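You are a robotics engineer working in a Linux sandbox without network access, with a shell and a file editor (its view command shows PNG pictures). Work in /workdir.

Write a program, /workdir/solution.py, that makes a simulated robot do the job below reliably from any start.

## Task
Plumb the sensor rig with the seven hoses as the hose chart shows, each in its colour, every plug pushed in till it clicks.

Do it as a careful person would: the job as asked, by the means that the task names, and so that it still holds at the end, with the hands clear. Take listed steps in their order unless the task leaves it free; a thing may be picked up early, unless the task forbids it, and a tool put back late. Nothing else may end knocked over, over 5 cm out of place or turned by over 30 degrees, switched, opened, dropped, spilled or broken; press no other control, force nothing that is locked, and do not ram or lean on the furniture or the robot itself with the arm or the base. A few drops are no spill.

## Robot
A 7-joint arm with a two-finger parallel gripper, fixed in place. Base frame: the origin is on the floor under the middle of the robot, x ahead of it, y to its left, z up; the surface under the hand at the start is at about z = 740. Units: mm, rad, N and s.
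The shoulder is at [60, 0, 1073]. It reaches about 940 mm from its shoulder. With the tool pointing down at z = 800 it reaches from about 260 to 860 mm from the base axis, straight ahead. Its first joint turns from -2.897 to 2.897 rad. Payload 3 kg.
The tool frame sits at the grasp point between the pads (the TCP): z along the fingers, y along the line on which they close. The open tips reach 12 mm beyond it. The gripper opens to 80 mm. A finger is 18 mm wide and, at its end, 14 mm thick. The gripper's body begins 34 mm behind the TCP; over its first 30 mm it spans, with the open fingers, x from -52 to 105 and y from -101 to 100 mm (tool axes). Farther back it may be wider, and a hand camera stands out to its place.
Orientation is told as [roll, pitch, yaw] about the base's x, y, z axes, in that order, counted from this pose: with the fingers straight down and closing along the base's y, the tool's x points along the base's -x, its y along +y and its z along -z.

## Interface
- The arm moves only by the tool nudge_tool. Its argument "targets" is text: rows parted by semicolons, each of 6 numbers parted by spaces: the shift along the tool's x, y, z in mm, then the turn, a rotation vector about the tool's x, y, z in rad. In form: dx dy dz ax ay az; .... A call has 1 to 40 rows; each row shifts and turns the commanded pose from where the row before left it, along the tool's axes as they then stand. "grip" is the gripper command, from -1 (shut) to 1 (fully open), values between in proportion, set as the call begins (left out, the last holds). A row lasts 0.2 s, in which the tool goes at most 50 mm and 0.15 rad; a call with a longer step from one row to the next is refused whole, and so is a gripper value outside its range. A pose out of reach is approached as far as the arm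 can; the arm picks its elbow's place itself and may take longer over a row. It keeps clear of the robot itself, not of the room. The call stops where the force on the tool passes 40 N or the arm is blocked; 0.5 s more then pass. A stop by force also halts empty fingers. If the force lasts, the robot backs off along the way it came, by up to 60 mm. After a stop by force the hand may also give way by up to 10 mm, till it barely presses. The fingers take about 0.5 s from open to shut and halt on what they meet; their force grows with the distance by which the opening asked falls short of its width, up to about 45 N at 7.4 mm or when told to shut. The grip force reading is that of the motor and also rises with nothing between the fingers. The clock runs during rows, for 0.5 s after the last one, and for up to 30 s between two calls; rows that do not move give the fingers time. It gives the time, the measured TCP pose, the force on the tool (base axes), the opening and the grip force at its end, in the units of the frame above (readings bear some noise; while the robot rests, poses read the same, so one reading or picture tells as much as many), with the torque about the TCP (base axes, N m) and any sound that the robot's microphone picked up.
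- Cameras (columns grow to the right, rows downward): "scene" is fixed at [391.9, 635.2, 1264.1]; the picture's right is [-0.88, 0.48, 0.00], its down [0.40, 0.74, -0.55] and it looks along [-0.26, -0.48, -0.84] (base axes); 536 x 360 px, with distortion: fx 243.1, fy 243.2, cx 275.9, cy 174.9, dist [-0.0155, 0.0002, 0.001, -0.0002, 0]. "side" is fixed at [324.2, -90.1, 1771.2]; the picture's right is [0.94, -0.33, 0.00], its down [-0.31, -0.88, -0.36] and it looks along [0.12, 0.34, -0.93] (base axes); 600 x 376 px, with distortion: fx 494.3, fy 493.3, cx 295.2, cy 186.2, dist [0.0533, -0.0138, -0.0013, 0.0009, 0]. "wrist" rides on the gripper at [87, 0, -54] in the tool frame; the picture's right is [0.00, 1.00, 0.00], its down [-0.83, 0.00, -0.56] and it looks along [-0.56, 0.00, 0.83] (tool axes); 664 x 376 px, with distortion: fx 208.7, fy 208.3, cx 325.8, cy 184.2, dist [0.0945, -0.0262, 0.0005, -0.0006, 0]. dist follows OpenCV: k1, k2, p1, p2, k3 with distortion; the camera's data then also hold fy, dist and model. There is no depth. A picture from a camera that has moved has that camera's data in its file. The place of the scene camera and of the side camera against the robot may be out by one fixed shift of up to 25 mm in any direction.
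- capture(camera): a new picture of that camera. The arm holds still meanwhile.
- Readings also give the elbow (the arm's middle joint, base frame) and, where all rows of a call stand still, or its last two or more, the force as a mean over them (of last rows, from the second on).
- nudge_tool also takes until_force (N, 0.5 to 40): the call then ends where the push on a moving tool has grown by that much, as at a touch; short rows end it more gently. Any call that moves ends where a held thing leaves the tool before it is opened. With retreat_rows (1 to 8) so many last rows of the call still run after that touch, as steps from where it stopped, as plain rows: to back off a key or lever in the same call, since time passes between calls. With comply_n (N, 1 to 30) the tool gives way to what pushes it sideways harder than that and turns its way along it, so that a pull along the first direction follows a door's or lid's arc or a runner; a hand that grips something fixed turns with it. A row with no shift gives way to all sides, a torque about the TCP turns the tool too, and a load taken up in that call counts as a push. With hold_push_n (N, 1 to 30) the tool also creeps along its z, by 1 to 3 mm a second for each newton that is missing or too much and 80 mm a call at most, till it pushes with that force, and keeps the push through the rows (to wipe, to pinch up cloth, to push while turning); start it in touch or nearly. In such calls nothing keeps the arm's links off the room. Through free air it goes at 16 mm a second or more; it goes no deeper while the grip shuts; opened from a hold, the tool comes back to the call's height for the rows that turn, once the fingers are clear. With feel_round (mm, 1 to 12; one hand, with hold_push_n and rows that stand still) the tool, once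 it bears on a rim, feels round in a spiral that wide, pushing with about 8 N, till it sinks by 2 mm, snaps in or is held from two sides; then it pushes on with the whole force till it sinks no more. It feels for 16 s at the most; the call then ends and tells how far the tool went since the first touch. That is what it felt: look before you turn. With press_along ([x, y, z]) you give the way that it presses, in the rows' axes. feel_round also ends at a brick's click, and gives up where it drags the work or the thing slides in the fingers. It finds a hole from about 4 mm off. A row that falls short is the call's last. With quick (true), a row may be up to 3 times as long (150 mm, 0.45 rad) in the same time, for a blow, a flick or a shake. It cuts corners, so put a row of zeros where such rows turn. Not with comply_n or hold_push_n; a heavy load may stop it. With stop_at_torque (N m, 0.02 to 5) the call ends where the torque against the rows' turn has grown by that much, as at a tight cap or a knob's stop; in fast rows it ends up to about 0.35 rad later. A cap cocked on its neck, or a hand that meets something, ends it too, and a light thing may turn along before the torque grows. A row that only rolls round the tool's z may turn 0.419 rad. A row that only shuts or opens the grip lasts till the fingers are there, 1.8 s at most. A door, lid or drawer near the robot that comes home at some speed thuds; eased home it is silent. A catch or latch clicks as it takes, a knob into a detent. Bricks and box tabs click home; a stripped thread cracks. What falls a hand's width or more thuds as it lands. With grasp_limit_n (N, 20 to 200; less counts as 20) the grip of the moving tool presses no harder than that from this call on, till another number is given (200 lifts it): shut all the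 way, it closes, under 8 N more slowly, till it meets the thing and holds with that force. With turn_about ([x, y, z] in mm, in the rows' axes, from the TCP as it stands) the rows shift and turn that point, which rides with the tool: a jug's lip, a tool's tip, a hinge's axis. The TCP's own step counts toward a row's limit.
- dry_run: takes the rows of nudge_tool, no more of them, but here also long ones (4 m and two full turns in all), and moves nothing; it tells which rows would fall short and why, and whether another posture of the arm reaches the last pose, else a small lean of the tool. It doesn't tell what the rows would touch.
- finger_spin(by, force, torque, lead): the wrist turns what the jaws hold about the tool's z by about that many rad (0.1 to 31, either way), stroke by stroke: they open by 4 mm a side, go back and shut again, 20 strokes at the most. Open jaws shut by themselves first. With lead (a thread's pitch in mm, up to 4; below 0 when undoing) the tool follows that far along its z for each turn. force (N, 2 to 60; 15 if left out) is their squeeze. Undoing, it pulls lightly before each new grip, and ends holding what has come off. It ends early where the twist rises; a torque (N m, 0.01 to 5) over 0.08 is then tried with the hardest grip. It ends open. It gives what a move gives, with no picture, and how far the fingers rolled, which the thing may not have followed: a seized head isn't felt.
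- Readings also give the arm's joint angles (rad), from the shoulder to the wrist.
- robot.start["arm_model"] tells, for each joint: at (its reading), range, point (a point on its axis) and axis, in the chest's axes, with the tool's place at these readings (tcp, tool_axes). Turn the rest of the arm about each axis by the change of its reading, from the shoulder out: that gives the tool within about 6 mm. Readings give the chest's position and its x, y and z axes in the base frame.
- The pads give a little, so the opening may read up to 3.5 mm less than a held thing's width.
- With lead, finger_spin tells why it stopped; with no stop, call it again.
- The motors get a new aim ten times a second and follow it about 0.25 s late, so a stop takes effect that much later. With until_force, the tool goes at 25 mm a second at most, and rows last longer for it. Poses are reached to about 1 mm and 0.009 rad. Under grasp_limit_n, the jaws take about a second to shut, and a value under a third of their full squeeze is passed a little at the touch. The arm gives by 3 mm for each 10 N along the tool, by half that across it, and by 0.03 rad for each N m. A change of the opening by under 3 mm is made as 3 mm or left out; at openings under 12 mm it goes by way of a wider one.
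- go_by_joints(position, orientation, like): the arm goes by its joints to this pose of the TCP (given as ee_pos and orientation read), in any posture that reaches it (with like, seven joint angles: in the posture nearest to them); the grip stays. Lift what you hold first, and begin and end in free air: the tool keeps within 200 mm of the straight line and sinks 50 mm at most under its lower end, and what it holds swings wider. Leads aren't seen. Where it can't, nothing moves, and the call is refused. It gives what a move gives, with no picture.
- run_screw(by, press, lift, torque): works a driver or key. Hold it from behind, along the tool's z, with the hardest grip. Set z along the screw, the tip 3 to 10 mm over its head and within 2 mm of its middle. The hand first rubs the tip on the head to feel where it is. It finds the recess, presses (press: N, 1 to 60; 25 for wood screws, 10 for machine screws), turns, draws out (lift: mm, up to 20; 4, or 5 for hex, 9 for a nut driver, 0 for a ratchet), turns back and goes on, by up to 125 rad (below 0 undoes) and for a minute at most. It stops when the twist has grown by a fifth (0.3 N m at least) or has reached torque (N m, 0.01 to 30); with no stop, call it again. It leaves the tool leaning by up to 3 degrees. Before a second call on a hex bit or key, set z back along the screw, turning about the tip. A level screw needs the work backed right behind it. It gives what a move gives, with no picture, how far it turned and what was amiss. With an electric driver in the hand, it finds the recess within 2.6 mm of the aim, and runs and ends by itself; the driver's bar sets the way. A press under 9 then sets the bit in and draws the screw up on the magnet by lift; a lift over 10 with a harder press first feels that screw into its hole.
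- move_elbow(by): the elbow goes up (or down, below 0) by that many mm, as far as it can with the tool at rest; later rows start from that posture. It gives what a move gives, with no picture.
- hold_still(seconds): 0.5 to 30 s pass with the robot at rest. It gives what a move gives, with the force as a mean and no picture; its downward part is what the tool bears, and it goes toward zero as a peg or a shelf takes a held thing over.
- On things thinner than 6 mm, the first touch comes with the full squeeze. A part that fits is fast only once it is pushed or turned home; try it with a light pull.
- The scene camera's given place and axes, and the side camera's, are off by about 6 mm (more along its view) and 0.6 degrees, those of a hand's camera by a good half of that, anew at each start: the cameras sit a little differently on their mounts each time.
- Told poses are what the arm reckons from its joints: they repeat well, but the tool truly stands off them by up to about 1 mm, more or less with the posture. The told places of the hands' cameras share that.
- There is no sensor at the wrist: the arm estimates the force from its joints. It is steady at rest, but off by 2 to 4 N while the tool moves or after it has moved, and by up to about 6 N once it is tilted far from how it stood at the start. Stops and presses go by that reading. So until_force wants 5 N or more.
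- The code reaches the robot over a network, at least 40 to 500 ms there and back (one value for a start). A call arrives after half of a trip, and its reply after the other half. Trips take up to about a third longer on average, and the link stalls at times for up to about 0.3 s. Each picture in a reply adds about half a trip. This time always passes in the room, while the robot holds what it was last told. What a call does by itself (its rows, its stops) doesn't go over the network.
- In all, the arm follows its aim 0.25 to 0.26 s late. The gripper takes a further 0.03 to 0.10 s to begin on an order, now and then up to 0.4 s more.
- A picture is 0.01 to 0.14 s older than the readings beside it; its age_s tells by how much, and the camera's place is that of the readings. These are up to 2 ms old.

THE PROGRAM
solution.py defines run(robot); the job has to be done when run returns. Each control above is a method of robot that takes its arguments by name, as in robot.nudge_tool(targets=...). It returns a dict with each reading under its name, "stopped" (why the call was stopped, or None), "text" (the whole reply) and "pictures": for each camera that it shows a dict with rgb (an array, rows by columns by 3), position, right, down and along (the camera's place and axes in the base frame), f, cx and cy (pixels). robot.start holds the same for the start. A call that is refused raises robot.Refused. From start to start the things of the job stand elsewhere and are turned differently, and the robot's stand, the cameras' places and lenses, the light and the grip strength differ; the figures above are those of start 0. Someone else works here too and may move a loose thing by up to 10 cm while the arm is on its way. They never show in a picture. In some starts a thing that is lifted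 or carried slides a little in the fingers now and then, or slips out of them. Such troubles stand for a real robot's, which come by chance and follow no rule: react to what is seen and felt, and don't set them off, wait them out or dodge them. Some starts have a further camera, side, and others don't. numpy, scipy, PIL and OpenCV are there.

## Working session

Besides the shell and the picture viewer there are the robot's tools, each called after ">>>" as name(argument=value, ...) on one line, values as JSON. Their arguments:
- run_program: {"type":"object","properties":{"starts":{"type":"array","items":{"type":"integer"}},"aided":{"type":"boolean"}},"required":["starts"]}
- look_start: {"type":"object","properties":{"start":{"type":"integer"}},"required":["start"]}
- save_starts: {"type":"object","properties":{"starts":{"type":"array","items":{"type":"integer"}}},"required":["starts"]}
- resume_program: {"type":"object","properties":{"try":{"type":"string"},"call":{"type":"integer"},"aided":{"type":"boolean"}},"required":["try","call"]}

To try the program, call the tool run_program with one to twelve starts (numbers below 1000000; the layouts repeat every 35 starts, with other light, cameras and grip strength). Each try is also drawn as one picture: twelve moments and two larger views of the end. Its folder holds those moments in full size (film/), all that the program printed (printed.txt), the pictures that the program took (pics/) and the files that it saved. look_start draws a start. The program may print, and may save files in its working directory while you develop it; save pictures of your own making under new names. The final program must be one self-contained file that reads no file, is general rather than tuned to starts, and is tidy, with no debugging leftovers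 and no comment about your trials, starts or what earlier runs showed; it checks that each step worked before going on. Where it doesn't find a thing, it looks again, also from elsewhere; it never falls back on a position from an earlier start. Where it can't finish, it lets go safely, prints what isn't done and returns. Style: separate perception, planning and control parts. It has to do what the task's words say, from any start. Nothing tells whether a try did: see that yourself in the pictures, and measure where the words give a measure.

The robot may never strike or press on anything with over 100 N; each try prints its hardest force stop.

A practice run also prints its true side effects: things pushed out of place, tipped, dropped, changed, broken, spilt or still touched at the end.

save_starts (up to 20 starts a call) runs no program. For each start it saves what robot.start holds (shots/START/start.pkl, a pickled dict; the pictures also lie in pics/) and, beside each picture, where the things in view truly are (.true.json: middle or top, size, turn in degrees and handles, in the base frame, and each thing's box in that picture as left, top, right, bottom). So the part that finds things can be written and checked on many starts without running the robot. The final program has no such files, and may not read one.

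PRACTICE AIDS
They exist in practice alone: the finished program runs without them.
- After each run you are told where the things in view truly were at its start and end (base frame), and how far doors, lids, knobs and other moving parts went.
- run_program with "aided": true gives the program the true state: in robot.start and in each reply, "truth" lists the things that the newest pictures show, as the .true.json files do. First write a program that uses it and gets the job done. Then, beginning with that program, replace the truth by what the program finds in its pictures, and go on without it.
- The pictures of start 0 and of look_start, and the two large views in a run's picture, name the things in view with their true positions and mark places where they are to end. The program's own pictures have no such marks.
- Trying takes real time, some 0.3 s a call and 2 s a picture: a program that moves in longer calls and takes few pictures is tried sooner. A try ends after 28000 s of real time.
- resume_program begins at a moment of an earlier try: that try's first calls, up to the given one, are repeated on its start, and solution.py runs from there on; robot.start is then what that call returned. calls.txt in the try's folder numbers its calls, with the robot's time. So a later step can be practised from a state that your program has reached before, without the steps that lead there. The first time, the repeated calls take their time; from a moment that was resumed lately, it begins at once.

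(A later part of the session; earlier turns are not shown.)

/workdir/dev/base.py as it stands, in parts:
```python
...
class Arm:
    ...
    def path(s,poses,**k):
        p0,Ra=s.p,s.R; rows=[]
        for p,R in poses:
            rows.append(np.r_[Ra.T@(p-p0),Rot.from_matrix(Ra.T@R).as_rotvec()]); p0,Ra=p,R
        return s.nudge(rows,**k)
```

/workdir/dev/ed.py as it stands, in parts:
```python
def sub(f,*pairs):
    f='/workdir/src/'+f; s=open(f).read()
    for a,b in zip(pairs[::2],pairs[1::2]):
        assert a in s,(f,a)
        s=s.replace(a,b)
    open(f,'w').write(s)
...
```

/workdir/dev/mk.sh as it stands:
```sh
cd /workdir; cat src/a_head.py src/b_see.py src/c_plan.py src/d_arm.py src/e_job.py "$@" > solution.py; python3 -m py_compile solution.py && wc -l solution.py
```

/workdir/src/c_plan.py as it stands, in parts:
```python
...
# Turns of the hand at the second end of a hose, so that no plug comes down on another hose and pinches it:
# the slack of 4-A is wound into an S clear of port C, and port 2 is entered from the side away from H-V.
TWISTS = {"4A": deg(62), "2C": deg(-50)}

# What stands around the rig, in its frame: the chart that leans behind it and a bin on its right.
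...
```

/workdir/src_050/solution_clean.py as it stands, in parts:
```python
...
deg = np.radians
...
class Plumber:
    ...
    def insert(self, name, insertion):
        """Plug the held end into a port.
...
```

```bash
cd /workdir; python3 - <<'EOF'
import sys; sys.path.insert(0,'dev')
from ed import sub
sub('c_plan.py','''# the slack of 4-A is wound into an S clear of port C, and port 2 is entered from the side away from H-V.
TWISTS = {"4A": deg(62), "2C": deg(-50)}
''','''# H-V is arched between ports A and 2, the slack of 4-A is wound into an S clear of port C, and port 2
# is entered from the side away from H-V.
TWISTS = {"HV": deg(35), "4A": deg(62), "2C": deg(-50)}
''')
EOF
sh dev/mk.sh; python3 /tmp/un.py; awk 'length>120{print FILENAME": "FNR": "length}' solution.py; diff solution.py src_050/solution_clean.py; grep -n -E "open\(|pickle|truth|import " solution.py; mkdir -p src_055; cp src/*.py src_055/; cp solution.py src_055/solution_clean.py; python3 -c "
print([(n,n%35) for n in (727577,495738,528817,104937,355259,903152,228250,179781,555403,906037,501301,284331)])"; ls runs | grep -E "727577|495738|528817|104937|355259|903152|228250|179781|555403|906037|501301|284331"
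```

```text
1771 solution.py
unused run
598,600c598,599
< # H-V is arched between ports A and 2, the slack of 4-A is wound into an S clear of port C, and port 2
< # is entered from the side away from H-V.
< TWISTS = {"HV": deg(35), "4A": deg(62), "2C": deg(-50)}
---
> # the slack of 4-A is wound into an S clear of port C, and port 2 is entered from the side away from H-V.
> TWISTS = {"4A": deg(62), "2C": deg(-50)}
810,811c809
<     A hose keeps the curl that it was supplied with; a turn against the curl does little harm,
<     but a full quarter turn either way flings the plug aside.
---
>     A hose keeps the curl that it was supplied with; a turn against the curl does little harm.
815c813
<     return 0.1 * abs(turn) + with_curl + 0.6 * np.maximum(0, abs(turn) - 60) + 3 * np.maximum(0, abs(turn) - 80)
---
>     return 0.1 * abs(turn) + with_curl + 0.6 * np.maximum(0, abs(turn) - 60)
10:import itertools
11:from dataclasses import dataclass, replace
13:import cv2
14:import numpy as np
15:from scipy.optimize import brentq, least_squares, minimize
16:from scipy.spatial import ConvexHull
17:from scipy.spatial.transform import Rotation
[(727577, 32), (495738, 33), (528817, 2), (104937, 7), (355259, 9), (903152, 12), (228250, 15), (179781, 21), (555403, 23), (906037, 27), (501301, 31), (284331, 26)]
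```

>>> run_program(starts=[727577,495738,528817,104937,355259,903152,228250,179781,555403,906037,501301,284331])

```text
start 727577: the program ran to its end; ended at 1475 s after 822 calls; force stops 0; side effects: none; picture: runs/055_start727577/film.png
truly, at the start (base frame, mm): red hose middle [296.0, 488.0, 751.0]; red hose plug middle [352.0, 413.0, 754.0], turned 48.0 degrees; red hose plug middle [377.0, 441.0, 754.0], turned -132.0 degrees; white hose middle [878.0, 104.0, 751.0]; white hose plug middle [801.0, 158.0, 754.0], turned -136.0 degrees; white hose plug middle [829.0, 184.0, 754.0], turned 43.0 degrees; white hose middle [812.0, 42.0, 751.0]; white hose plug middle [735.0, 97.0, 754.0], turned -136.0 degrees; white hose plug middle [763.0, 123.0, 754.0], turned 43.0 degrees; white hose middle [746.0, -19.0, 751.0]; white hose plug middle [669.0, 36.0, 754.0], turned -136.0 degrees; white hose plug middle [697.0, 62.0, 754.0], turned 43.0 degrees; yellow hose middle [248.0, 434.0, 751.0]; yellow hose plug middle [304.0, 359.0, 754.0], turned -130.0 degrees; yellow hose plug middle [329.0, 387.0, 754.0], turned -130.0 degrees; green hose middle [392.0, 595.0, 751.0]
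truly, at the end (base frame, mm): red hose middle [569.0, 273.0, 831.0]; red hose plug middle [503.0, 359.0, 805.0], turned 137.0 degrees; red hose plug middle [654.0, 208.0, 795.0], turned 165.0 degrees; white hose middle [527.0, 389.0, 853.0]; white hose plug middle [551.0, 417.0, 819.0], turned 0.0 degrees; white hose plug middle [601.0, 368.0, 809.0], turned -144.0 degrees; white hose middle [699.0, 324.0, 821.0]; white hose plug middle [680.0, 291.0, 810.0], turned 178.0 degrees; white hose plug middle [636.0, 335.0, 810.0], turned 120.0 degrees; white hose middle [613.0, 303.0, 820.0]; white hose plug middle [715.0, 258.0, 809.0], turned 81.0 degrees; white hose plug middle [509.0, 309.0, 806.0], turned 159.0 degrees; yellow hose middle [562.0, 248.0, 819.0]; yellow hose plug middle [573.0, 205.0, 796.0], turned -68.0 degrees; yellow hose plug middle [558.0, 306.0, 806.0], turned -94.0 degrees; green hose middle [525.0, 238.0, 840.0]

start 495738: the program ran to its end; ended at 1386 s after 815 calls; force stops 0; side effects: none; picture: runs/055_start495738/film.png
truly, at the start (base frame, mm): red hose middle [190.0, 471.0, 751.0]; red hose plug middle [235.0, 389.0, 754.0], turned 40.0 degrees; red hose plug middle [264.0, 413.0, 754.0], turned -139.0 degrees; white hose middle [750.0, 88.0, 751.0]; white hose plug middle [668.0, 134.0, 754.0], turned -131.0 degrees; white hose plug middle [693.0, 163.0, 754.0], turned 48.0 degrees; white hose middle [690.0, 20.0, 751.0]; white hose plug middle [608.0, 66.0, 754.0], turned -131.0 degrees; white hose plug middle [634.0, 95.0, 754.0], turned 48.0 degrees; white hose middle [631.0, -48.0, 751.0]; white hose plug middle [549.0, -1.0, 754.0], turned -131.0 degrees; white hose plug middle [574.0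, 28.0, 754.0], turned 48.0 degrees; yellow hose middle [135.0, 423.0, 751.0]; yellow hose plug middle [180.0, 342.0, 754.0], turned -138.0 degrees; yellow hose plug middle [209.0, 367.0, 754.0], turned -138.0 degrees; green hose middle [299.0, 564.0, 751.0]
truly, at the end (base frame, mm): red hose middle [487.0, 251.0, 819.0]; red hose plug middle [395.0, 315.0, 806.0], turned 140.0 degrees; red hose plug middle [552.0, 171.0, 795.0], turned 102.0 degrees; white hose middle [585.0, 297.0, 824.0]; white hose plug middle [575.0, 257.0, 811.0], turned -163.0 degrees; white hose plug middle [528.0, 297.0, 811.0], turned 132.0 degrees; white hose middle [508.0, 237.0, 819.0]; white hose plug middle [610.0, 225.0, 811.0], turned 169.0 degrees; white hose plug middle [402.0, 266.0, 806.0], turned 143.0 degrees; white hose middle [418.0, 351.0, 857.0]; white hose plug middle [440.0, 376.0, 819.0], turned -8.0 degrees; white hose plug middle [493.0, 330.0, 810.0], turned -144.0 degrees; yellow hose middle [423.0, 207.0, 836.0]; yellow hose plug middle [471.0, 165.0, 796.0], turned -15.0 degrees; yellow hose plug middle [452.0, 265.0, 806.0], turned -99.0 degrees; green hose middle [429.0, 200.0, 839.0]
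red hose 1-B: the plug has slid in the fingers

start 528817: the program ran to its end; ended at 1494 s after 801 calls; force stops 0; side effects: none; picture: runs/055_start528817/film.png
truly, at the start (base frame, mm): red hose middle [266.0, 410.0, 751.0]; red hose plug middle [319.0, 333.0, 754.0], turned 46.0 degrees; red hose plug middle [345.0, 360.0, 754.0], turned -134.0 degrees; white hose middle [827.0, 50.0, 751.0]; white hose plug middle [745.0, 96.0, 754.0], turned -130.0 degrees; white hose plug middle [770.0, 124.0, 754.0], turned 49.0 degrees; white hose middle [768.0, -18.0, 751.0]; white hose plug middle [686.0, 28.0, 754.0], turned -130.0 degrees; white hose plug middle [711.0, 56.0, 754.0], turned 49.0 degrees; white hose middle [709.0, -86.0, 751.0]; white hose plug middle [627.0, -40.0, 754.0], turned -130.0 degrees; white hose plug middle [652.0, -12.0, 754.0], turned 49.0 degrees; yellow hose middle [216.0, 358.0, 751.0]; yellow hose plug middle [269.0, 281.0, 754.0], turned -132.0 degrees; yellow hose plug middle [295.0, 308.0, 754.0], turned -133.0 degrees; green hose middle [366.0, 514.0, 751.0]
truly, at the end (base frame, mm): red hose middle [522.0, 188.0, 833.0]; red hose plug middle [456.0, 271.0, 805.0], turned 141.0 degrees; red hose plug middle [605.0, 119.0, 796.0], turned 170.0 degrees; white hose middle [658.0, 238.0, 833.0]; white hose plug middle [633.0, 202.0, 810.0], turned -154.0 degrees; white hose plug middle [589.0, 246.0, 809.0], turned 121.0 degrees; white hose middle [572.0, 207.0, 813.0]; white hose plug middle [667.0, 169.0, 810.0], turned 162.0 degrees; white hose plug middle [461.0, 222.0, 806.0], turned 152.0 degrees; white hose middle [511.0, 337.0, 878.0]; white hose plug middle [555.0, 280.0, 809.0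], turned -32.0 degrees; white hose plug middle [504.0, 329.0, 820.0], turned -72.0 degrees; yellow hose middle [478.0, 165.0, 826.0]; yellow hose plug middle [524.0, 117.0, 796.0], turned -13.0 degrees; yellow hose plug middle [510.0, 218.0, 806.0], turned -110.0 degrees; green hose middle [483.0, 154.0, 838.0]

start 104937: the program ran to its end; ended at 1434 s after 789 calls; force stops 0; side effects: none; picture: runs/055_start104937/film.png
truly, at the start (base frame, mm): red hose middle [260.0, 433.0, 751.0]; red hose plug middle [296.0, 346.0, 754.0], turned 34.0 degrees; red hose plug middle [327.0, 368.0, 754.0], turned -146.0 degrees; white hose middle [807.0, 20.0, 751.0]; white hose plug middle [731.0, 76.0, 754.0], turned -138.0 degrees; white hose plug middle [760.0, 101.0, 754.0], turned 41.0 degrees; white hose middle [739.0, -40.0, 751.0]; white hose plug middle [664.0, 16.0, 754.0], turned -138.0 degrees; white hose plug middle [693.0, 42.0, 754.0], turned 41.0 degrees; white hose middle [672.0, -100.0, 751.0]; white hose plug middle [597.0, -43.0, 754.0], turned -138.0 degrees; white hose plug middle [625.0, -18.0, 754.0], turned 41.0 degrees; yellow hose middle [200.0, 392.0, 751.0]; yellow hose plug middle [236.0, 306.0, 754.0], turned -144.0 degrees; yellow hose plug middle [267.0, 327.0, 754.0], turned -144.0 degrees; green hose middle [379.0, 513.0, 751.0]
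truly, at the end (base frame, mm): red hose middle [518.0, 180.0, 833.0]; red hose plug middle [456.0, 269.0, 806.0], turned 138.0 degrees; red hose plug middle [593.0, 106.0, 795.0], turned 162.0 degrees; white hose middle [642.0, 222.0, 816.0]; white hose plug middle [627.0, 188.0, 810.0], turned -169.0 degrees; white hose plug middle [586.0, 234.0, 810.0], turned 121.0 degrees; white hose middle [556.0, 176.0, 811.0]; white hose plug middle [658.0, 152.0, 810.0], turned -174.0 degrees; white hose plug middle [457.0, 219.0, 805.0], turned 142.0 degrees; white hose middle [520.0, 333.0, 873.0]; white hose plug middle [555.0, 271.0, 811.0], turned -64.0 degrees; white hose plug middle [507.0, 324.0, 820.0], turned -79.0 degrees; yellow hose middle [476.0, 158.0, 819.0]; yellow hose plug middle [513.0, 110.0, 796.0], turned -26.0 degrees; yellow hose plug middle [506.0, 212.0, 807.0], turned -118.0 degrees; green hose middle [470.0, 149.0, 839.0]

start 355259: the program ran to its end; ended at 1300 s after 769 calls; force stops 0; side effects: none; picture: runs/055_start355259/film.png
truly, at the start (base frame, mm): red hose middle [248.0, 480.0, 751.0]; red hose plug middle [313.0, 412.0, 754.0], turned 55.0 degrees; red hose plug middle [335.0, 443.0, 754.0], turned -124.0 degrees; white hose middle [805.0, 115.0, 751.0]; white hose plug middle [726.0, 166.0, 754.0], turned -134.0 degrees; white hose plug middle [753.0, 193.0, 754.0], turned 45.0 degrees; white hose middle [741.0, 51.0, 751.0]; white hose plug middle [662.0, 102.0, 754.0], turned -134.0 degrees; white hose plug middle [689.0, 129.0, 754.0], turned 45.0 degrees; white hose middle [678.0, -13.0, 751.0]; white hose plug middle [599.0, 38.0, 754.0], turned -134.0 degrees; white hose plug middle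 [626.0, 65.0, 754.0], turned 45.0 degrees; yellow hose middle [207.0, 420.0, 751.0]; yellow hose plug middle [273.0, 353.0, 754.0], turned -123.0 degrees; yellow hose plug middle [294.0, 384.0, 754.0], turned -123.0 degrees; green hose middle [330.0, 598.0, 751.0]
truly, at the end (base frame, mm): red hose middle [536.0, 262.0, 827.0]; red hose plug middle [461.0, 338.0, 806.0], turned 150.0 degrees; red hose plug middle [619.0, 196.0, 796.0], turned 164.0 degrees; white hose middle [665.0, 308.0, 856.0]; white hose plug middle [641.0, 281.0, 809.0], turned -151.0 degrees; white hose plug middle [594.0, 322.0, 811.0], turned 131.0 degrees; white hose middle [574.0, 269.0, 810.0]; white hose plug middle [677.0, 250.0, 809.0], turned 119.0 degrees; white hose plug middle [468.0, 289.0, 806.0], turned 163.0 degrees; white hose middle [534.0, 421.0, 873.0]; white hose plug middle [558.0, 354.0, 810.0], turned -29.0 degrees; white hose plug middle [505.0, 400.0, 820.0], turned -99.0 degrees; yellow hose middle [497.0, 234.0, 815.0]; yellow hose plug middle [538.0, 189.0, 796.0], turned -13.0 degrees; yellow hose plug middle [518.0, 289.0, 806.0], turned -97.0 degrees; green hose middle [491.0, 220.0, 840.0]

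start 903152: the program ran to its end; ended at 1400 s after 849 calls; force stops 0; side effects: none; picture: runs/055_start903152/film.png
truly, at the start (base frame, mm): red hose middle [337.0, 414.0, 751.0]; red hose plug middle [384.0, 332.0, 754.0], turned 42.0 degrees; red hose plug middle [412.0, 358.0, 754.0], turned -138.0 degrees; white hose middle [881.0, 38.0, 751.0]; white hose plug middle [800.0, 85.0, 754.0], turned -131.0 degrees; white hose plug middle [825.0, 113.0, 754.0], turned 48.0 degrees; white hose middle [822.0, -29.0, 751.0]; white hose plug middle [740.0, 18.0, 754.0], turned -131.0 degrees; white hose plug middle [765.0, 46.0, 754.0], turned 48.0 degrees; white hose middle [762.0, -96.0, 751.0]; white hose plug middle [680.0, -49.0, 754.0], turned -131.0 degrees; white hose plug middle [706.0, -21.0, 754.0], turned 48.0 degrees; yellow hose middle [283.0, 365.0, 751.0]; yellow hose plug middle [331.0, 284.0, 754.0], turned -136.0 degrees; yellow hose plug middle [359.0, 310.0, 754.0], turned -137.0 degrees; green hose middle [444.0, 510.0, 751.0]
truly, at the end (base frame, mm): red hose middle [592.0, 193.0, 834.0]; red hose plug middle [519.0, 271.0, 805.0], turned 132.0 degrees; red hose plug middle [680.0, 131.0, 796.0], turned 164.0 degrees; white hose middle [544.0, 309.0, 861.0]; white hose plug middle [562.0, 333.0, 820.0], turned 1.0 degrees; white hose plug middle [616.0, 287.0, 810.0], turned -164.0 degrees; white hose middle [719.0, 255.0, 824.0]; white hose plug middle [701.0, 216.0, 809.0], turned -150.0 degrees; white hose plug middle [653.0, 256.0, 809.0], turned 132.0 degrees; white hose middle [633.0, 201.0, 815.0]; white hose plug middle [737.0, 186.0, 810.0], turned 115.0 degrees; white hose plug middle [528.0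, 222.0, 806.0], turned 152.0 degrees; yellow hose middle [584.0, 164.0, 820.0]; yellow hose plug middle [600.0, 123.0, 796.0], turned -67.0 degrees; yellow hose plug middle [577.0, 222.0, 806.0], turned -94.0 degrees; green hose middle [555.0, 155.0, 843.0]

start 228250: the program ran to its end; ended at 1439 s after 780 calls; force stops 0; side effects: none; picture: runs/055_start228250/film.png
truly, at the start (base frame, mm): red hose middle [583.0, 228.0, 751.0]; red hose plug middle [562.0, 136.0, 754.0], turned -2.0 degrees; red hose plug middle [600.0, 135.0, 754.0], turned 179.0 degrees; white hose middle [697.0, -444.0, 751.0]; white hose plug middle [682.0, -351.0, 754.0], turned 179.0 degrees; white hose plug middle [720.0, -353.0, 754.0], turned -2.0 degrees; white hose middle [608.0, -440.0, 751.0]; white hose plug middle [592.0, -348.0, 754.0], turned 179.0 degrees; white hose plug middle [630.0, -349.0, 754.0], turned -2.0 degrees; white hose middle [518.0, -437.0, 751.0]; white hose plug middle [502.0, -344.0, 754.0], turned 179.0 degrees; white hose plug middle [540.0, -346.0, 754.0], turned -2.0 degrees; yellow hose middle [511.0, 229.0, 751.0]; yellow hose plug middle [490.0, 138.0, 754.0], turned -180.0 degrees; yellow hose plug middle [528.0, 137.0, 754.0], turned 180.0 degrees; green hose middle [727.0, 224.0, 751.0]
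truly, at the end (base frame, mm): red hose middle [656.0, -118.0, 829.0]; red hose plug middle [664.0, -12.0, 807.0], turned 143.0 degrees; red hose plug middle [616.0, -219.0, 796.0], turned 94.0 degrees; white hose middle [745.0, -204.0, 842.0]; white hose plug middle [702.0, -198.0, 809.0], turned 148.0 degrees; white hose plug middle [715.0, -137.0, 810.0], turned 60.0 degrees; white hose middle [655.0, -149.0, 809.0]; white hose plug middle [692.0, -245.0, 811.0], turned 97.0 degrees; white hose plug middle [625.0, -43.0, 806.0], turned 99.0 degrees; white hose middle [769.0, -31.0, 870.0]; white hose plug middle [725.0, -90.0, 810.0], turned -92.0 degrees; white hose plug middle [739.0, -21.0, 821.0], turned -147.0 degrees; yellow hose middle [591.0, -98.0, 816.0]; yellow hose plug middle [571.0, -153.0, 795.0], turned -76.0 degrees; yellow hose plug middle [649.0, -87.0, 805.0], turned -161.0 degrees; green hose middle [578.0, -97.0, 842.0]

start 179781: the program ran to its end; ended at 1241 s after 728 calls; force stops 0; side effects: none; picture: runs/055_start179781/film.png
truly, at the start (base frame, mm): red hose middle [404.0, 168.0, 751.0]; red hose plug middle [387.0, 76.0, 754.0], turned 1.0 degrees; red hose plug middle [425.0, 77.0, 754.0], turned -178.0 degrees; white hose middle [557.0, -476.0, 751.0]; white hose plug middle [541.0, -383.0, 754.0], turned 179.0 degrees; white hose plug middle [579.0, -384.0, 754.0], turned -2.0 degrees; white hose middle [467.0, -473.0, 751.0]; white hose plug middle [451.0, -380.0, 754.0], turned 179.0 degrees; white hose plug middle [489.0, -381.0, 754.0], turned -2.0 degrees; white hose middle [377.0, -470.0, 751.0]; white hose plug middle [361.0, -377.0, 754.0], turned 179.0 degrees; white hose plug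 middle [399.0, -378.0, 754.0], turned -2.0 degrees; yellow hose middle [331.0, 166.0, 751.0]; yellow hose plug middle [315.0, 74.0, 754.0], turned -177.0 degrees; yellow hose plug middle [353.0, 75.0, 754.0], turned -177.0 degrees; green hose middle [547.0, 171.0, 751.0]
truly, at the end (base frame, mm): red hose middle [507.0, -157.0, 833.0]; red hose plug middle [493.0, -54.0, 806.0], turned 150.0 degrees; red hose plug middle [494.0, -266.0, 797.0], turned 113.0 degrees; white hose middle [602.0, -210.0, 818.0]; white hose plug middle [572.0, -225.0, 809.0], turned 137.0 degrees; white hose plug middle [570.0, -164.0, 811.0], turned 84.0 degrees; white hose middle [513.0, -190.0, 814.0]; white hose plug middle [573.0, -273.0, 809.0], turned 147.0 degrees; white hose plug middle [462.0, -92.0, 806.0], turned 99.0 degrees; white hose middle [606.0, -53.0, 862.0]; white hose plug middle [570.0, -115.0, 809.0], turned -102.0 degrees; white hose plug middle [568.0, -45.0, 821.0], turned -137.0 degrees; yellow hose middle [442.0, -149.0, 816.0]; yellow hose plug middle [435.0, -212.0, 797.0], turned -64.0 degrees; yellow hose plug middle [495.0, -129.0, 807.0], turned -159.0 degrees; green hose middle [433.0, -158.0, 838.0]

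start 555403: the program ran to its end; ended at 1402 s after 815 calls; force stops 0; side effects: none; picture: runs/055_start555403/film.png
truly, at the start (base frame, mm): red hose middle [268.0, 387.0, 751.0]; red hose plug middle [316.0, 306.0, 754.0], turned 42.0 degrees; red hose plug middle [344.0, 332.0, 754.0], turned -137.0 degrees; white hose middle [835.0, -12.0, 751.0]; white hose plug middle [754.0, 36.0, 754.0], turned -132.0 degrees; white hose plug middle [780.0, 64.0, 754.0], turned 47.0 degrees; white hose middle [774.0, -79.0, 751.0]; white hose plug middle [693.0, -31.0, 754.0], turned -132.0 degrees; white hose plug middle [719.0, -3.0, 754.0], turned 47.0 degrees; white hose middle [713.0, -145.0, 751.0]; white hose plug middle [633.0, -97.0, 754.0], turned -132.0 degrees; white hose plug middle [658.0, -69.0, 754.0], turned 47.0 degrees; yellow hose middle [215.0, 338.0, 751.0]; yellow hose plug middle [263.0, 258.0, 754.0], turned -136.0 degrees; yellow hose plug middle [291.0, 283.0, 754.0], turned -136.0 degrees; green hose middle [375.0, 484.0, 751.0]
truly, at the end (base frame, mm): red hose middle [567.0, 168.0, 831.0]; red hose plug middle [493.0, 244.0, 806.0], turned -169.0 degrees; red hose plug middle [617.0, 71.0, 795.0], turned 144.0 degrees; white hose middle [676.0, 183.0, 823.0]; white hose plug middle [657.0, 149.0, 810.0], turned -173.0 degrees; white hose plug middle [620.0, 198.0, 810.0], turned 110.0 degrees; white hose middle [595.0, 157.0, 815.0]; white hose plug middle [686.0, 110.0, 810.0], turned 174.0 degrees; white hose plug middle [490.0, 194.0, 806.0], turned 133.0 degrees; white hose middle [557.0, 302.0, 877.0]; white hose plug middle [592.0, 237.0, 809.0], turned -43.0 degrees; white hose plug middle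 [549.0, 294.0, 819.0], turned -91.0 degrees; yellow hose middle [522.0, 152.0, 829.0]; yellow hose plug middle [537.0, 81.0, 796.0], turned -37.0 degrees; yellow hose plug middle [539.0, 183.0, 805.0], turned -106.0 degrees; green hose middle [497.0, 121.0, 839.0]

start 906037: the program ran to its end; ended at 1291 s after 767 calls; force stops 0; side effects: none; picture: runs/055_start906037/film.png
truly, at the start (base frame, mm): red hose middle [272.0, 407.0, 751.0]; red hose plug middle [327.0, 330.0, 754.0], turned 47.0 degrees; red hose plug middle [353.0, 359.0, 754.0], turned -132.0 degrees; white hose middle [830.0, -20.0, 751.0]; white hose plug middle [757.0, 39.0, 754.0], turned -140.0 degrees; white hose plug middle [787.0, 63.0, 754.0], turned 39.0 degrees; white hose middle [760.0, -77.0, 751.0]; white hose plug middle [687.0, -18.0, 754.0], turned -140.0 degrees; white hose plug middle [717.0, 6.0, 754.0], turned 39.0 degrees; white hose middle [691.0, -134.0, 751.0]; white hose plug middle [618.0, -75.0, 754.0], turned -140.0 degrees; white hose plug middle [647.0, -51.0, 754.0], turned 39.0 degrees; yellow hose middle [223.0, 353.0, 751.0]; yellow hose plug middle [279.0, 277.0, 754.0], turned -131.0 degrees; yellow hose plug middle [304.0, 305.0, 754.0], turned -131.0 degrees; green hose middle [369.0, 512.0, 751.0]
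truly, at the end (base frame, mm): red hose middle [543.0, 160.0, 827.0]; red hose plug middle [481.0, 248.0, 806.0], turned 136.0 degrees; red hose plug middle [624.0, 91.0, 796.0], turned 172.0 degrees; white hose middle [670.0, 205.0, 820.0]; white hose plug middle [655.0, 173.0, 810.0], turned 176.0 degrees; white hose plug middle [612.0, 218.0, 809.0], turned 124.0 degrees; white hose middle [584.0, 159.0, 811.0]; white hose plug middle [688.0, 138.0, 810.0], turned 170.0 degrees; white hose plug middle [484.0, 198.0, 806.0], turned 142.0 degrees; white hose middle [556.0, 324.0, 871.0]; white hose plug middle [579.0, 254.0, 811.0], turned -31.0 degrees; white hose plug middle [530.0, 305.0, 821.0], turned -87.0 degrees; yellow hose middle [501.0, 142.0, 816.0]; yellow hose plug middle [543.0, 92.0, 796.0], turned -10.0 degrees; yellow hose plug middle [533.0, 193.0, 806.0], turned -117.0 degrees; green hose middle [506.0, 131.0, 839.0]

start 501301: the program ran to its end; ended at 1447 s after 777 calls; force stops 0; side effects: none; picture: runs/055_start501301/film.png
truly, at the start (base frame, mm): red hose middle [205.0, 539.0, 751.0]; red hose plug middle [245.0, 454.0, 754.0], turned 37.0 degrees; red hose plug middle [275.0, 477.0, 754.0], turned -143.0 degrees; white hose middle [783.0, 124.0, 751.0]; white hose plug middle [707.0, 180.0, 754.0], turned -138.0 degrees; white hose plug middle [736.0, 206.0, 754.0], turned 41.0 degrees; white hose middle [715.0, 64.0, 751.0]; white hose plug middle [640.0, 121.0, 754.0], turned -138.0 degrees; white hose plug middle [668.0, 146.0, 754.0], turned 41.0 degrees; white hose middle [648.0, 5.0, 751.0]; white hose plug middle [572.0, 61.0, 754.0], turned -138.0 degrees; white hose plug middle [601.0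, 87.0, 754.0], turned 41.0 degrees; yellow hose middle [147.0, 495.0, 751.0]; yellow hose plug middle [188.0, 410.0, 754.0], turned -141.0 degrees; yellow hose plug middle [218.0, 433.0, 754.0], turned -142.0 degrees; green hose middle [320.0, 625.0, 751.0]
truly, at the end (base frame, mm): red hose middle [488.0, 307.0, 840.0]; red hose plug middle [436.0, 395.0, 805.0], turned 140.0 degrees; red hose plug middle [551.0, 215.0, 796.0], turned 150.0 degrees; white hose middle [620.0, 319.0, 826.0]; white hose plug middle [595.0, 292.0, 811.0], turned 179.0 degrees; white hose plug middle [561.0, 343.0, 810.0], turned 116.0 degrees; white hose middle [525.0, 291.0, 810.0]; white hose plug middle [622.0, 252.0, 810.0], turned 175.0 degrees; white hose plug middle [431.0, 346.0, 806.0], turned 132.0 degrees; white hose middle [503.0, 448.0, 880.0]; white hose plug middle [534.0, 383.0, 811.0], turned -44.0 degrees; white hose plug middle [495.0, 443.0, 820.0], turned -94.0 degrees; yellow hose middle [502.0, 298.0, 820.0]; yellow hose plug middle [472.0, 230.0, 795.0], turned -28.0 degrees; yellow hose plug middle [478.0, 332.0, 806.0], turned -102.0 degrees; green hose middle [437.0, 275.0, 837.0]

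start 284331: the program ran to its end; ended at 1311 s after 806 calls; force stops 0; side effects: none; picture: runs/055_start284331/film.png
truly, at the start (base frame, mm): red hose middle [233.0, 501.0, 751.0]; red hose plug middle [274.0, 417.0, 754.0], turned 38.0 degrees; red hose plug middle [304.0, 440.0, 754.0], turned -142.0 degrees; white hose middle [795.0, 94.0, 751.0]; white hose plug middle [719.0, 149.0, 754.0], turned -137.0 degrees; white hose plug middle [747.0, 175.0, 754.0], turned 42.0 degrees; white hose middle [728.0, 33.0, 751.0]; white hose plug middle [652.0, 89.0, 754.0], turned -137.0 degrees; white hose plug middle [680.0, 114.0, 754.0], turned 42.0 degrees; white hose middle [662.0, -27.0, 751.0]; white hose plug middle [586.0, 28.0, 754.0], turned -137.0 degrees; white hose plug middle [614.0, 54.0, 754.0], turned 42.0 degrees; yellow hose middle [176.0, 456.0, 751.0]; yellow hose plug middle [218.0, 372.0, 754.0], turned -140.0 degrees; yellow hose plug middle [248.0, 396.0, 754.0], turned -141.0 degrees; green hose middle [346.0, 589.0, 751.0]
truly, at the end (base frame, mm): red hose middle [538.0, 301.0, 830.0]; red hose plug middle [447.0, 348.0, 806.0], turned 148.0 degrees; red hose plug middle [626.0, 234.0, 796.0], turned 167.0 degrees; white hose middle [638.0, 365.0, 826.0]; white hose plug middle [634.0, 322.0, 810.0], turned -161.0 degrees; white hose plug middle [581.0, 353.0, 809.0], turned 143.0 degrees; white hose middle [577.0, 291.0, 816.0]; white hose plug middle [675.0, 297.0, 811.0], turned -178.0 degrees; white hose plug middle [463.0, 300.0, 807.0], turned 130.0 degrees; white hose middle [463.0, 386.0, 854.0]; white hose plug middle [480.0, 415.0, 820.0], turned 6.0 degrees; white hose plug middle [540.0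, 378.0, 809.0], turned -136.0 degrees; yellow hose middle [496.0, 245.0, 832.0]; yellow hose plug middle [549.0, 213.0, 795.0], turned -7.0 degrees; yellow hose plug middle [511.0, 308.0, 806.0], turned -109.0 degrees; green hose middle [496.0, 234.0, 843.0]
```

```bash
cd /workdir; cmp solution.py src_055/solution_clean.py && echo "solution is the tested file"; for r in runs/055*; do echo "$r: $(tr '\n' '|' < $r/printed.txt)"; done; cat dev/endview.py; cat dev/pinch.py; ls runs/055_start284331 runs/055_start284331/film | head -40; head -5 runs/055_start284331/calls.txt
```

```text
solution is the tested file
runs/055_start104937: 
runs/055_start179781: 
runs/055_start228250: 
runs/055_start284331: 
runs/055_start355259: 
runs/055_start495738: red hose 1-B: the plug has slid in the fingers|
runs/055_start501301: 
runs/055_start528817: 
runs/055_start555403: 
runs/055_start727577: 
runs/055_start903152: 
runs/055_start906037: 
import sys; sys.path.insert(0,'/workdir/dev')
exec(open('/workdir/dev/lib.py').read())
out=[]
for run in sys.argv[2:]:
    rig,e,g=calib(run)
    row=[]
    for n in pics(run)[-3:][:2]:
        v=View(pic(run,n),e,g)
        P=np.array([rig.port(k)+UP*14 for k in PORTS]); px=v.project(P)
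        c=(px.min(0)+px.max(0))/2; S=2.0; W,H=160,110
        M=np.array([[S,0,(W-c[0])*S-0*W],[0,S,(H-c[1])*S]])
        M[0,2]=W*S/1.0/1-c[0]*S-W*S/2*0; M[0,2]=240-c[0]*S; M[1,2]=170-c[1]*S
        im=cv2.warpAffine(bgr(v.rgb),M,(480,340),flags=cv2.INTER_CUBIC)
        for k,p in zip(PORTS,px):
            q=(M@np.r_[p,1]).astype(int); cv2.putText(im,k,(int(q[0])+7,int(q[1])-7),0,0.45,(255,0,255),1,cv2.LINE_AA)
        cv2.putText(im,run[9:],(3,14),0,0.5,(0,255,255),1)
        row.append(im)
    out.append(row[1] if sys.argv[1]=='one' else np.hstack(row))
cols=3 if sys.argv[1]=='one' else 1
while len(out)%cols: out.append(out[0]*0)
cv2.imwrite('/workdir/view/end.png',np.vstack([np.hstack(out[i:i+cols]) for i in range(0,len(out),cols)]))
import sys,os; sys.path.insert(0,'/workdir/dev')
exec(open('/workdir/dev/lib.py').read())
from multiprocessing import Pool
RUNS=sorted(r for r in os.listdir('/workdir/runs') if r[:3] in sys.argv[1].split(','))
def info(run):
    f='/workdir/runs/%s/cal.pkl'%run
    if os.path.exists(f): return pickle.load(open(f,'rb'))
    rig,e,g=calib(run); N=pics(run); poses={}
    for n in N:
        p=json.load(open('/workdir/runs/%s/pics/%03d_wrist.json'%(run,n))) if os.path.exists('/workdir/runs/%s/pics/%03d_wrist.json'%(run,n)) else None
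        if p: q=pose_of(p); poses[n]=(q.position,q.heading,q.tilt,np.array(p['position']))
    r=(rig.origin,rig.yaw,e,g,poses); pickle.dump(r,open(f,'wb')); return r
def last_sight(rig,poses,name):
    P=rig.port(name); S=[n for n,p in poses.items() if np.linalg.norm((p[0]-P)[:2])<28 and p[0][2]-P[2]<62]
    return S
if __name__=='__main__':
    with Pool(4) as pool: I=pool.map(info,RUNS)
    name=sys.argv[2]; T=[]
    for run,(o,yaw,e,g,poses) in zip(RUNS,I):
        rig=Rig(o,yaw); P=rig.port(name)+UP*4; S=last_sight(rig,poses,name); last=max(S)
        C=sorted((np.linalg.norm(p[3]-P),n) for n,p in poses.items() if n>last); got=[]
        for d,n in C:
            v=View(pic(run,n),e,g)
            if not v.shows(P[None],15)[0]: continue
            way=unit(v.position-P); loc=Pose(*poses[n][:3]).to_tool(P)
            if way[2]>0.93 or v.project(P[None])[0,1]>270 or any(way@w>0.9 for w,_ in got): continue
            c=v.project(P[None])[0]; s=d/65
            im=cv2.warpAffine(bgr(v.rgb),np.array([[s,0,65-c[0]*s],[0,s,65-c[1]*s]]),(130,130),flags=cv2.INTER_CUBIC)
            im=(255*(im/255.)**0.75).astype(np.uint8); got.append((way,im))
            if len(got)==2: break
        ims=[i for _,i in got]+[np.zeros((130,130,3),np.uint8)]*2; t=np.hstack(ims[:2]+[np.zeros((130,4,3),np.uint8)])
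        cv2.putText(t,run[1:3]+'_'+run[9:],(2,11),0,0.4,(0,255,255),1); T.append(t)
    while len(T)%6: T.append(T[0]*0)
    cv2.imwrite('/workdir/view/p%s.png'%name,np.vstack([np.hstack(T[i:i+6]) for i in range(0,len(T),6)]))
runs/055_start284331:
calls.txt
film
film.png
pics
printed.txt
solution.py

runs/055_start284331/film:
00_0s.png
01_60s.png
02_102s.png
03_149s.png
04_215s.png
05_301s.png
06_466s.png
07_639s.png
08_836s.png
09_979s.png
10_1146s.png
11_1311s.png
1 2.2 s nudge_tool
2 2.3 s dry_run
3 3.9 s nudge_tool
4 3.9 s capture
5 4.0 s dry_run
```

```bash
cd /workdir; python3 dev/endview.py one $(ls runs | grep ^055); for p in A C 2 D 3 4 B 1; do python3 dev/pinch.py 055 $p; done; python3 -c "
import cv2,numpy as np
for out,ks in (('q1','AC2B'),('q2','D341')):
    ims=[]
    for k in ks:
        im=cv2.imread('view/p%s.png'%k); cv2.putText(im,k,(2,40),0,0.9,(255,0,255),2); ims.append(im); ims.append(np.full((5,im.shape[1],3),255,np.uint8))
    cv2.imwrite('view/%s.png'%out,np.vstack(ims))"
```

```text
(no output)
```

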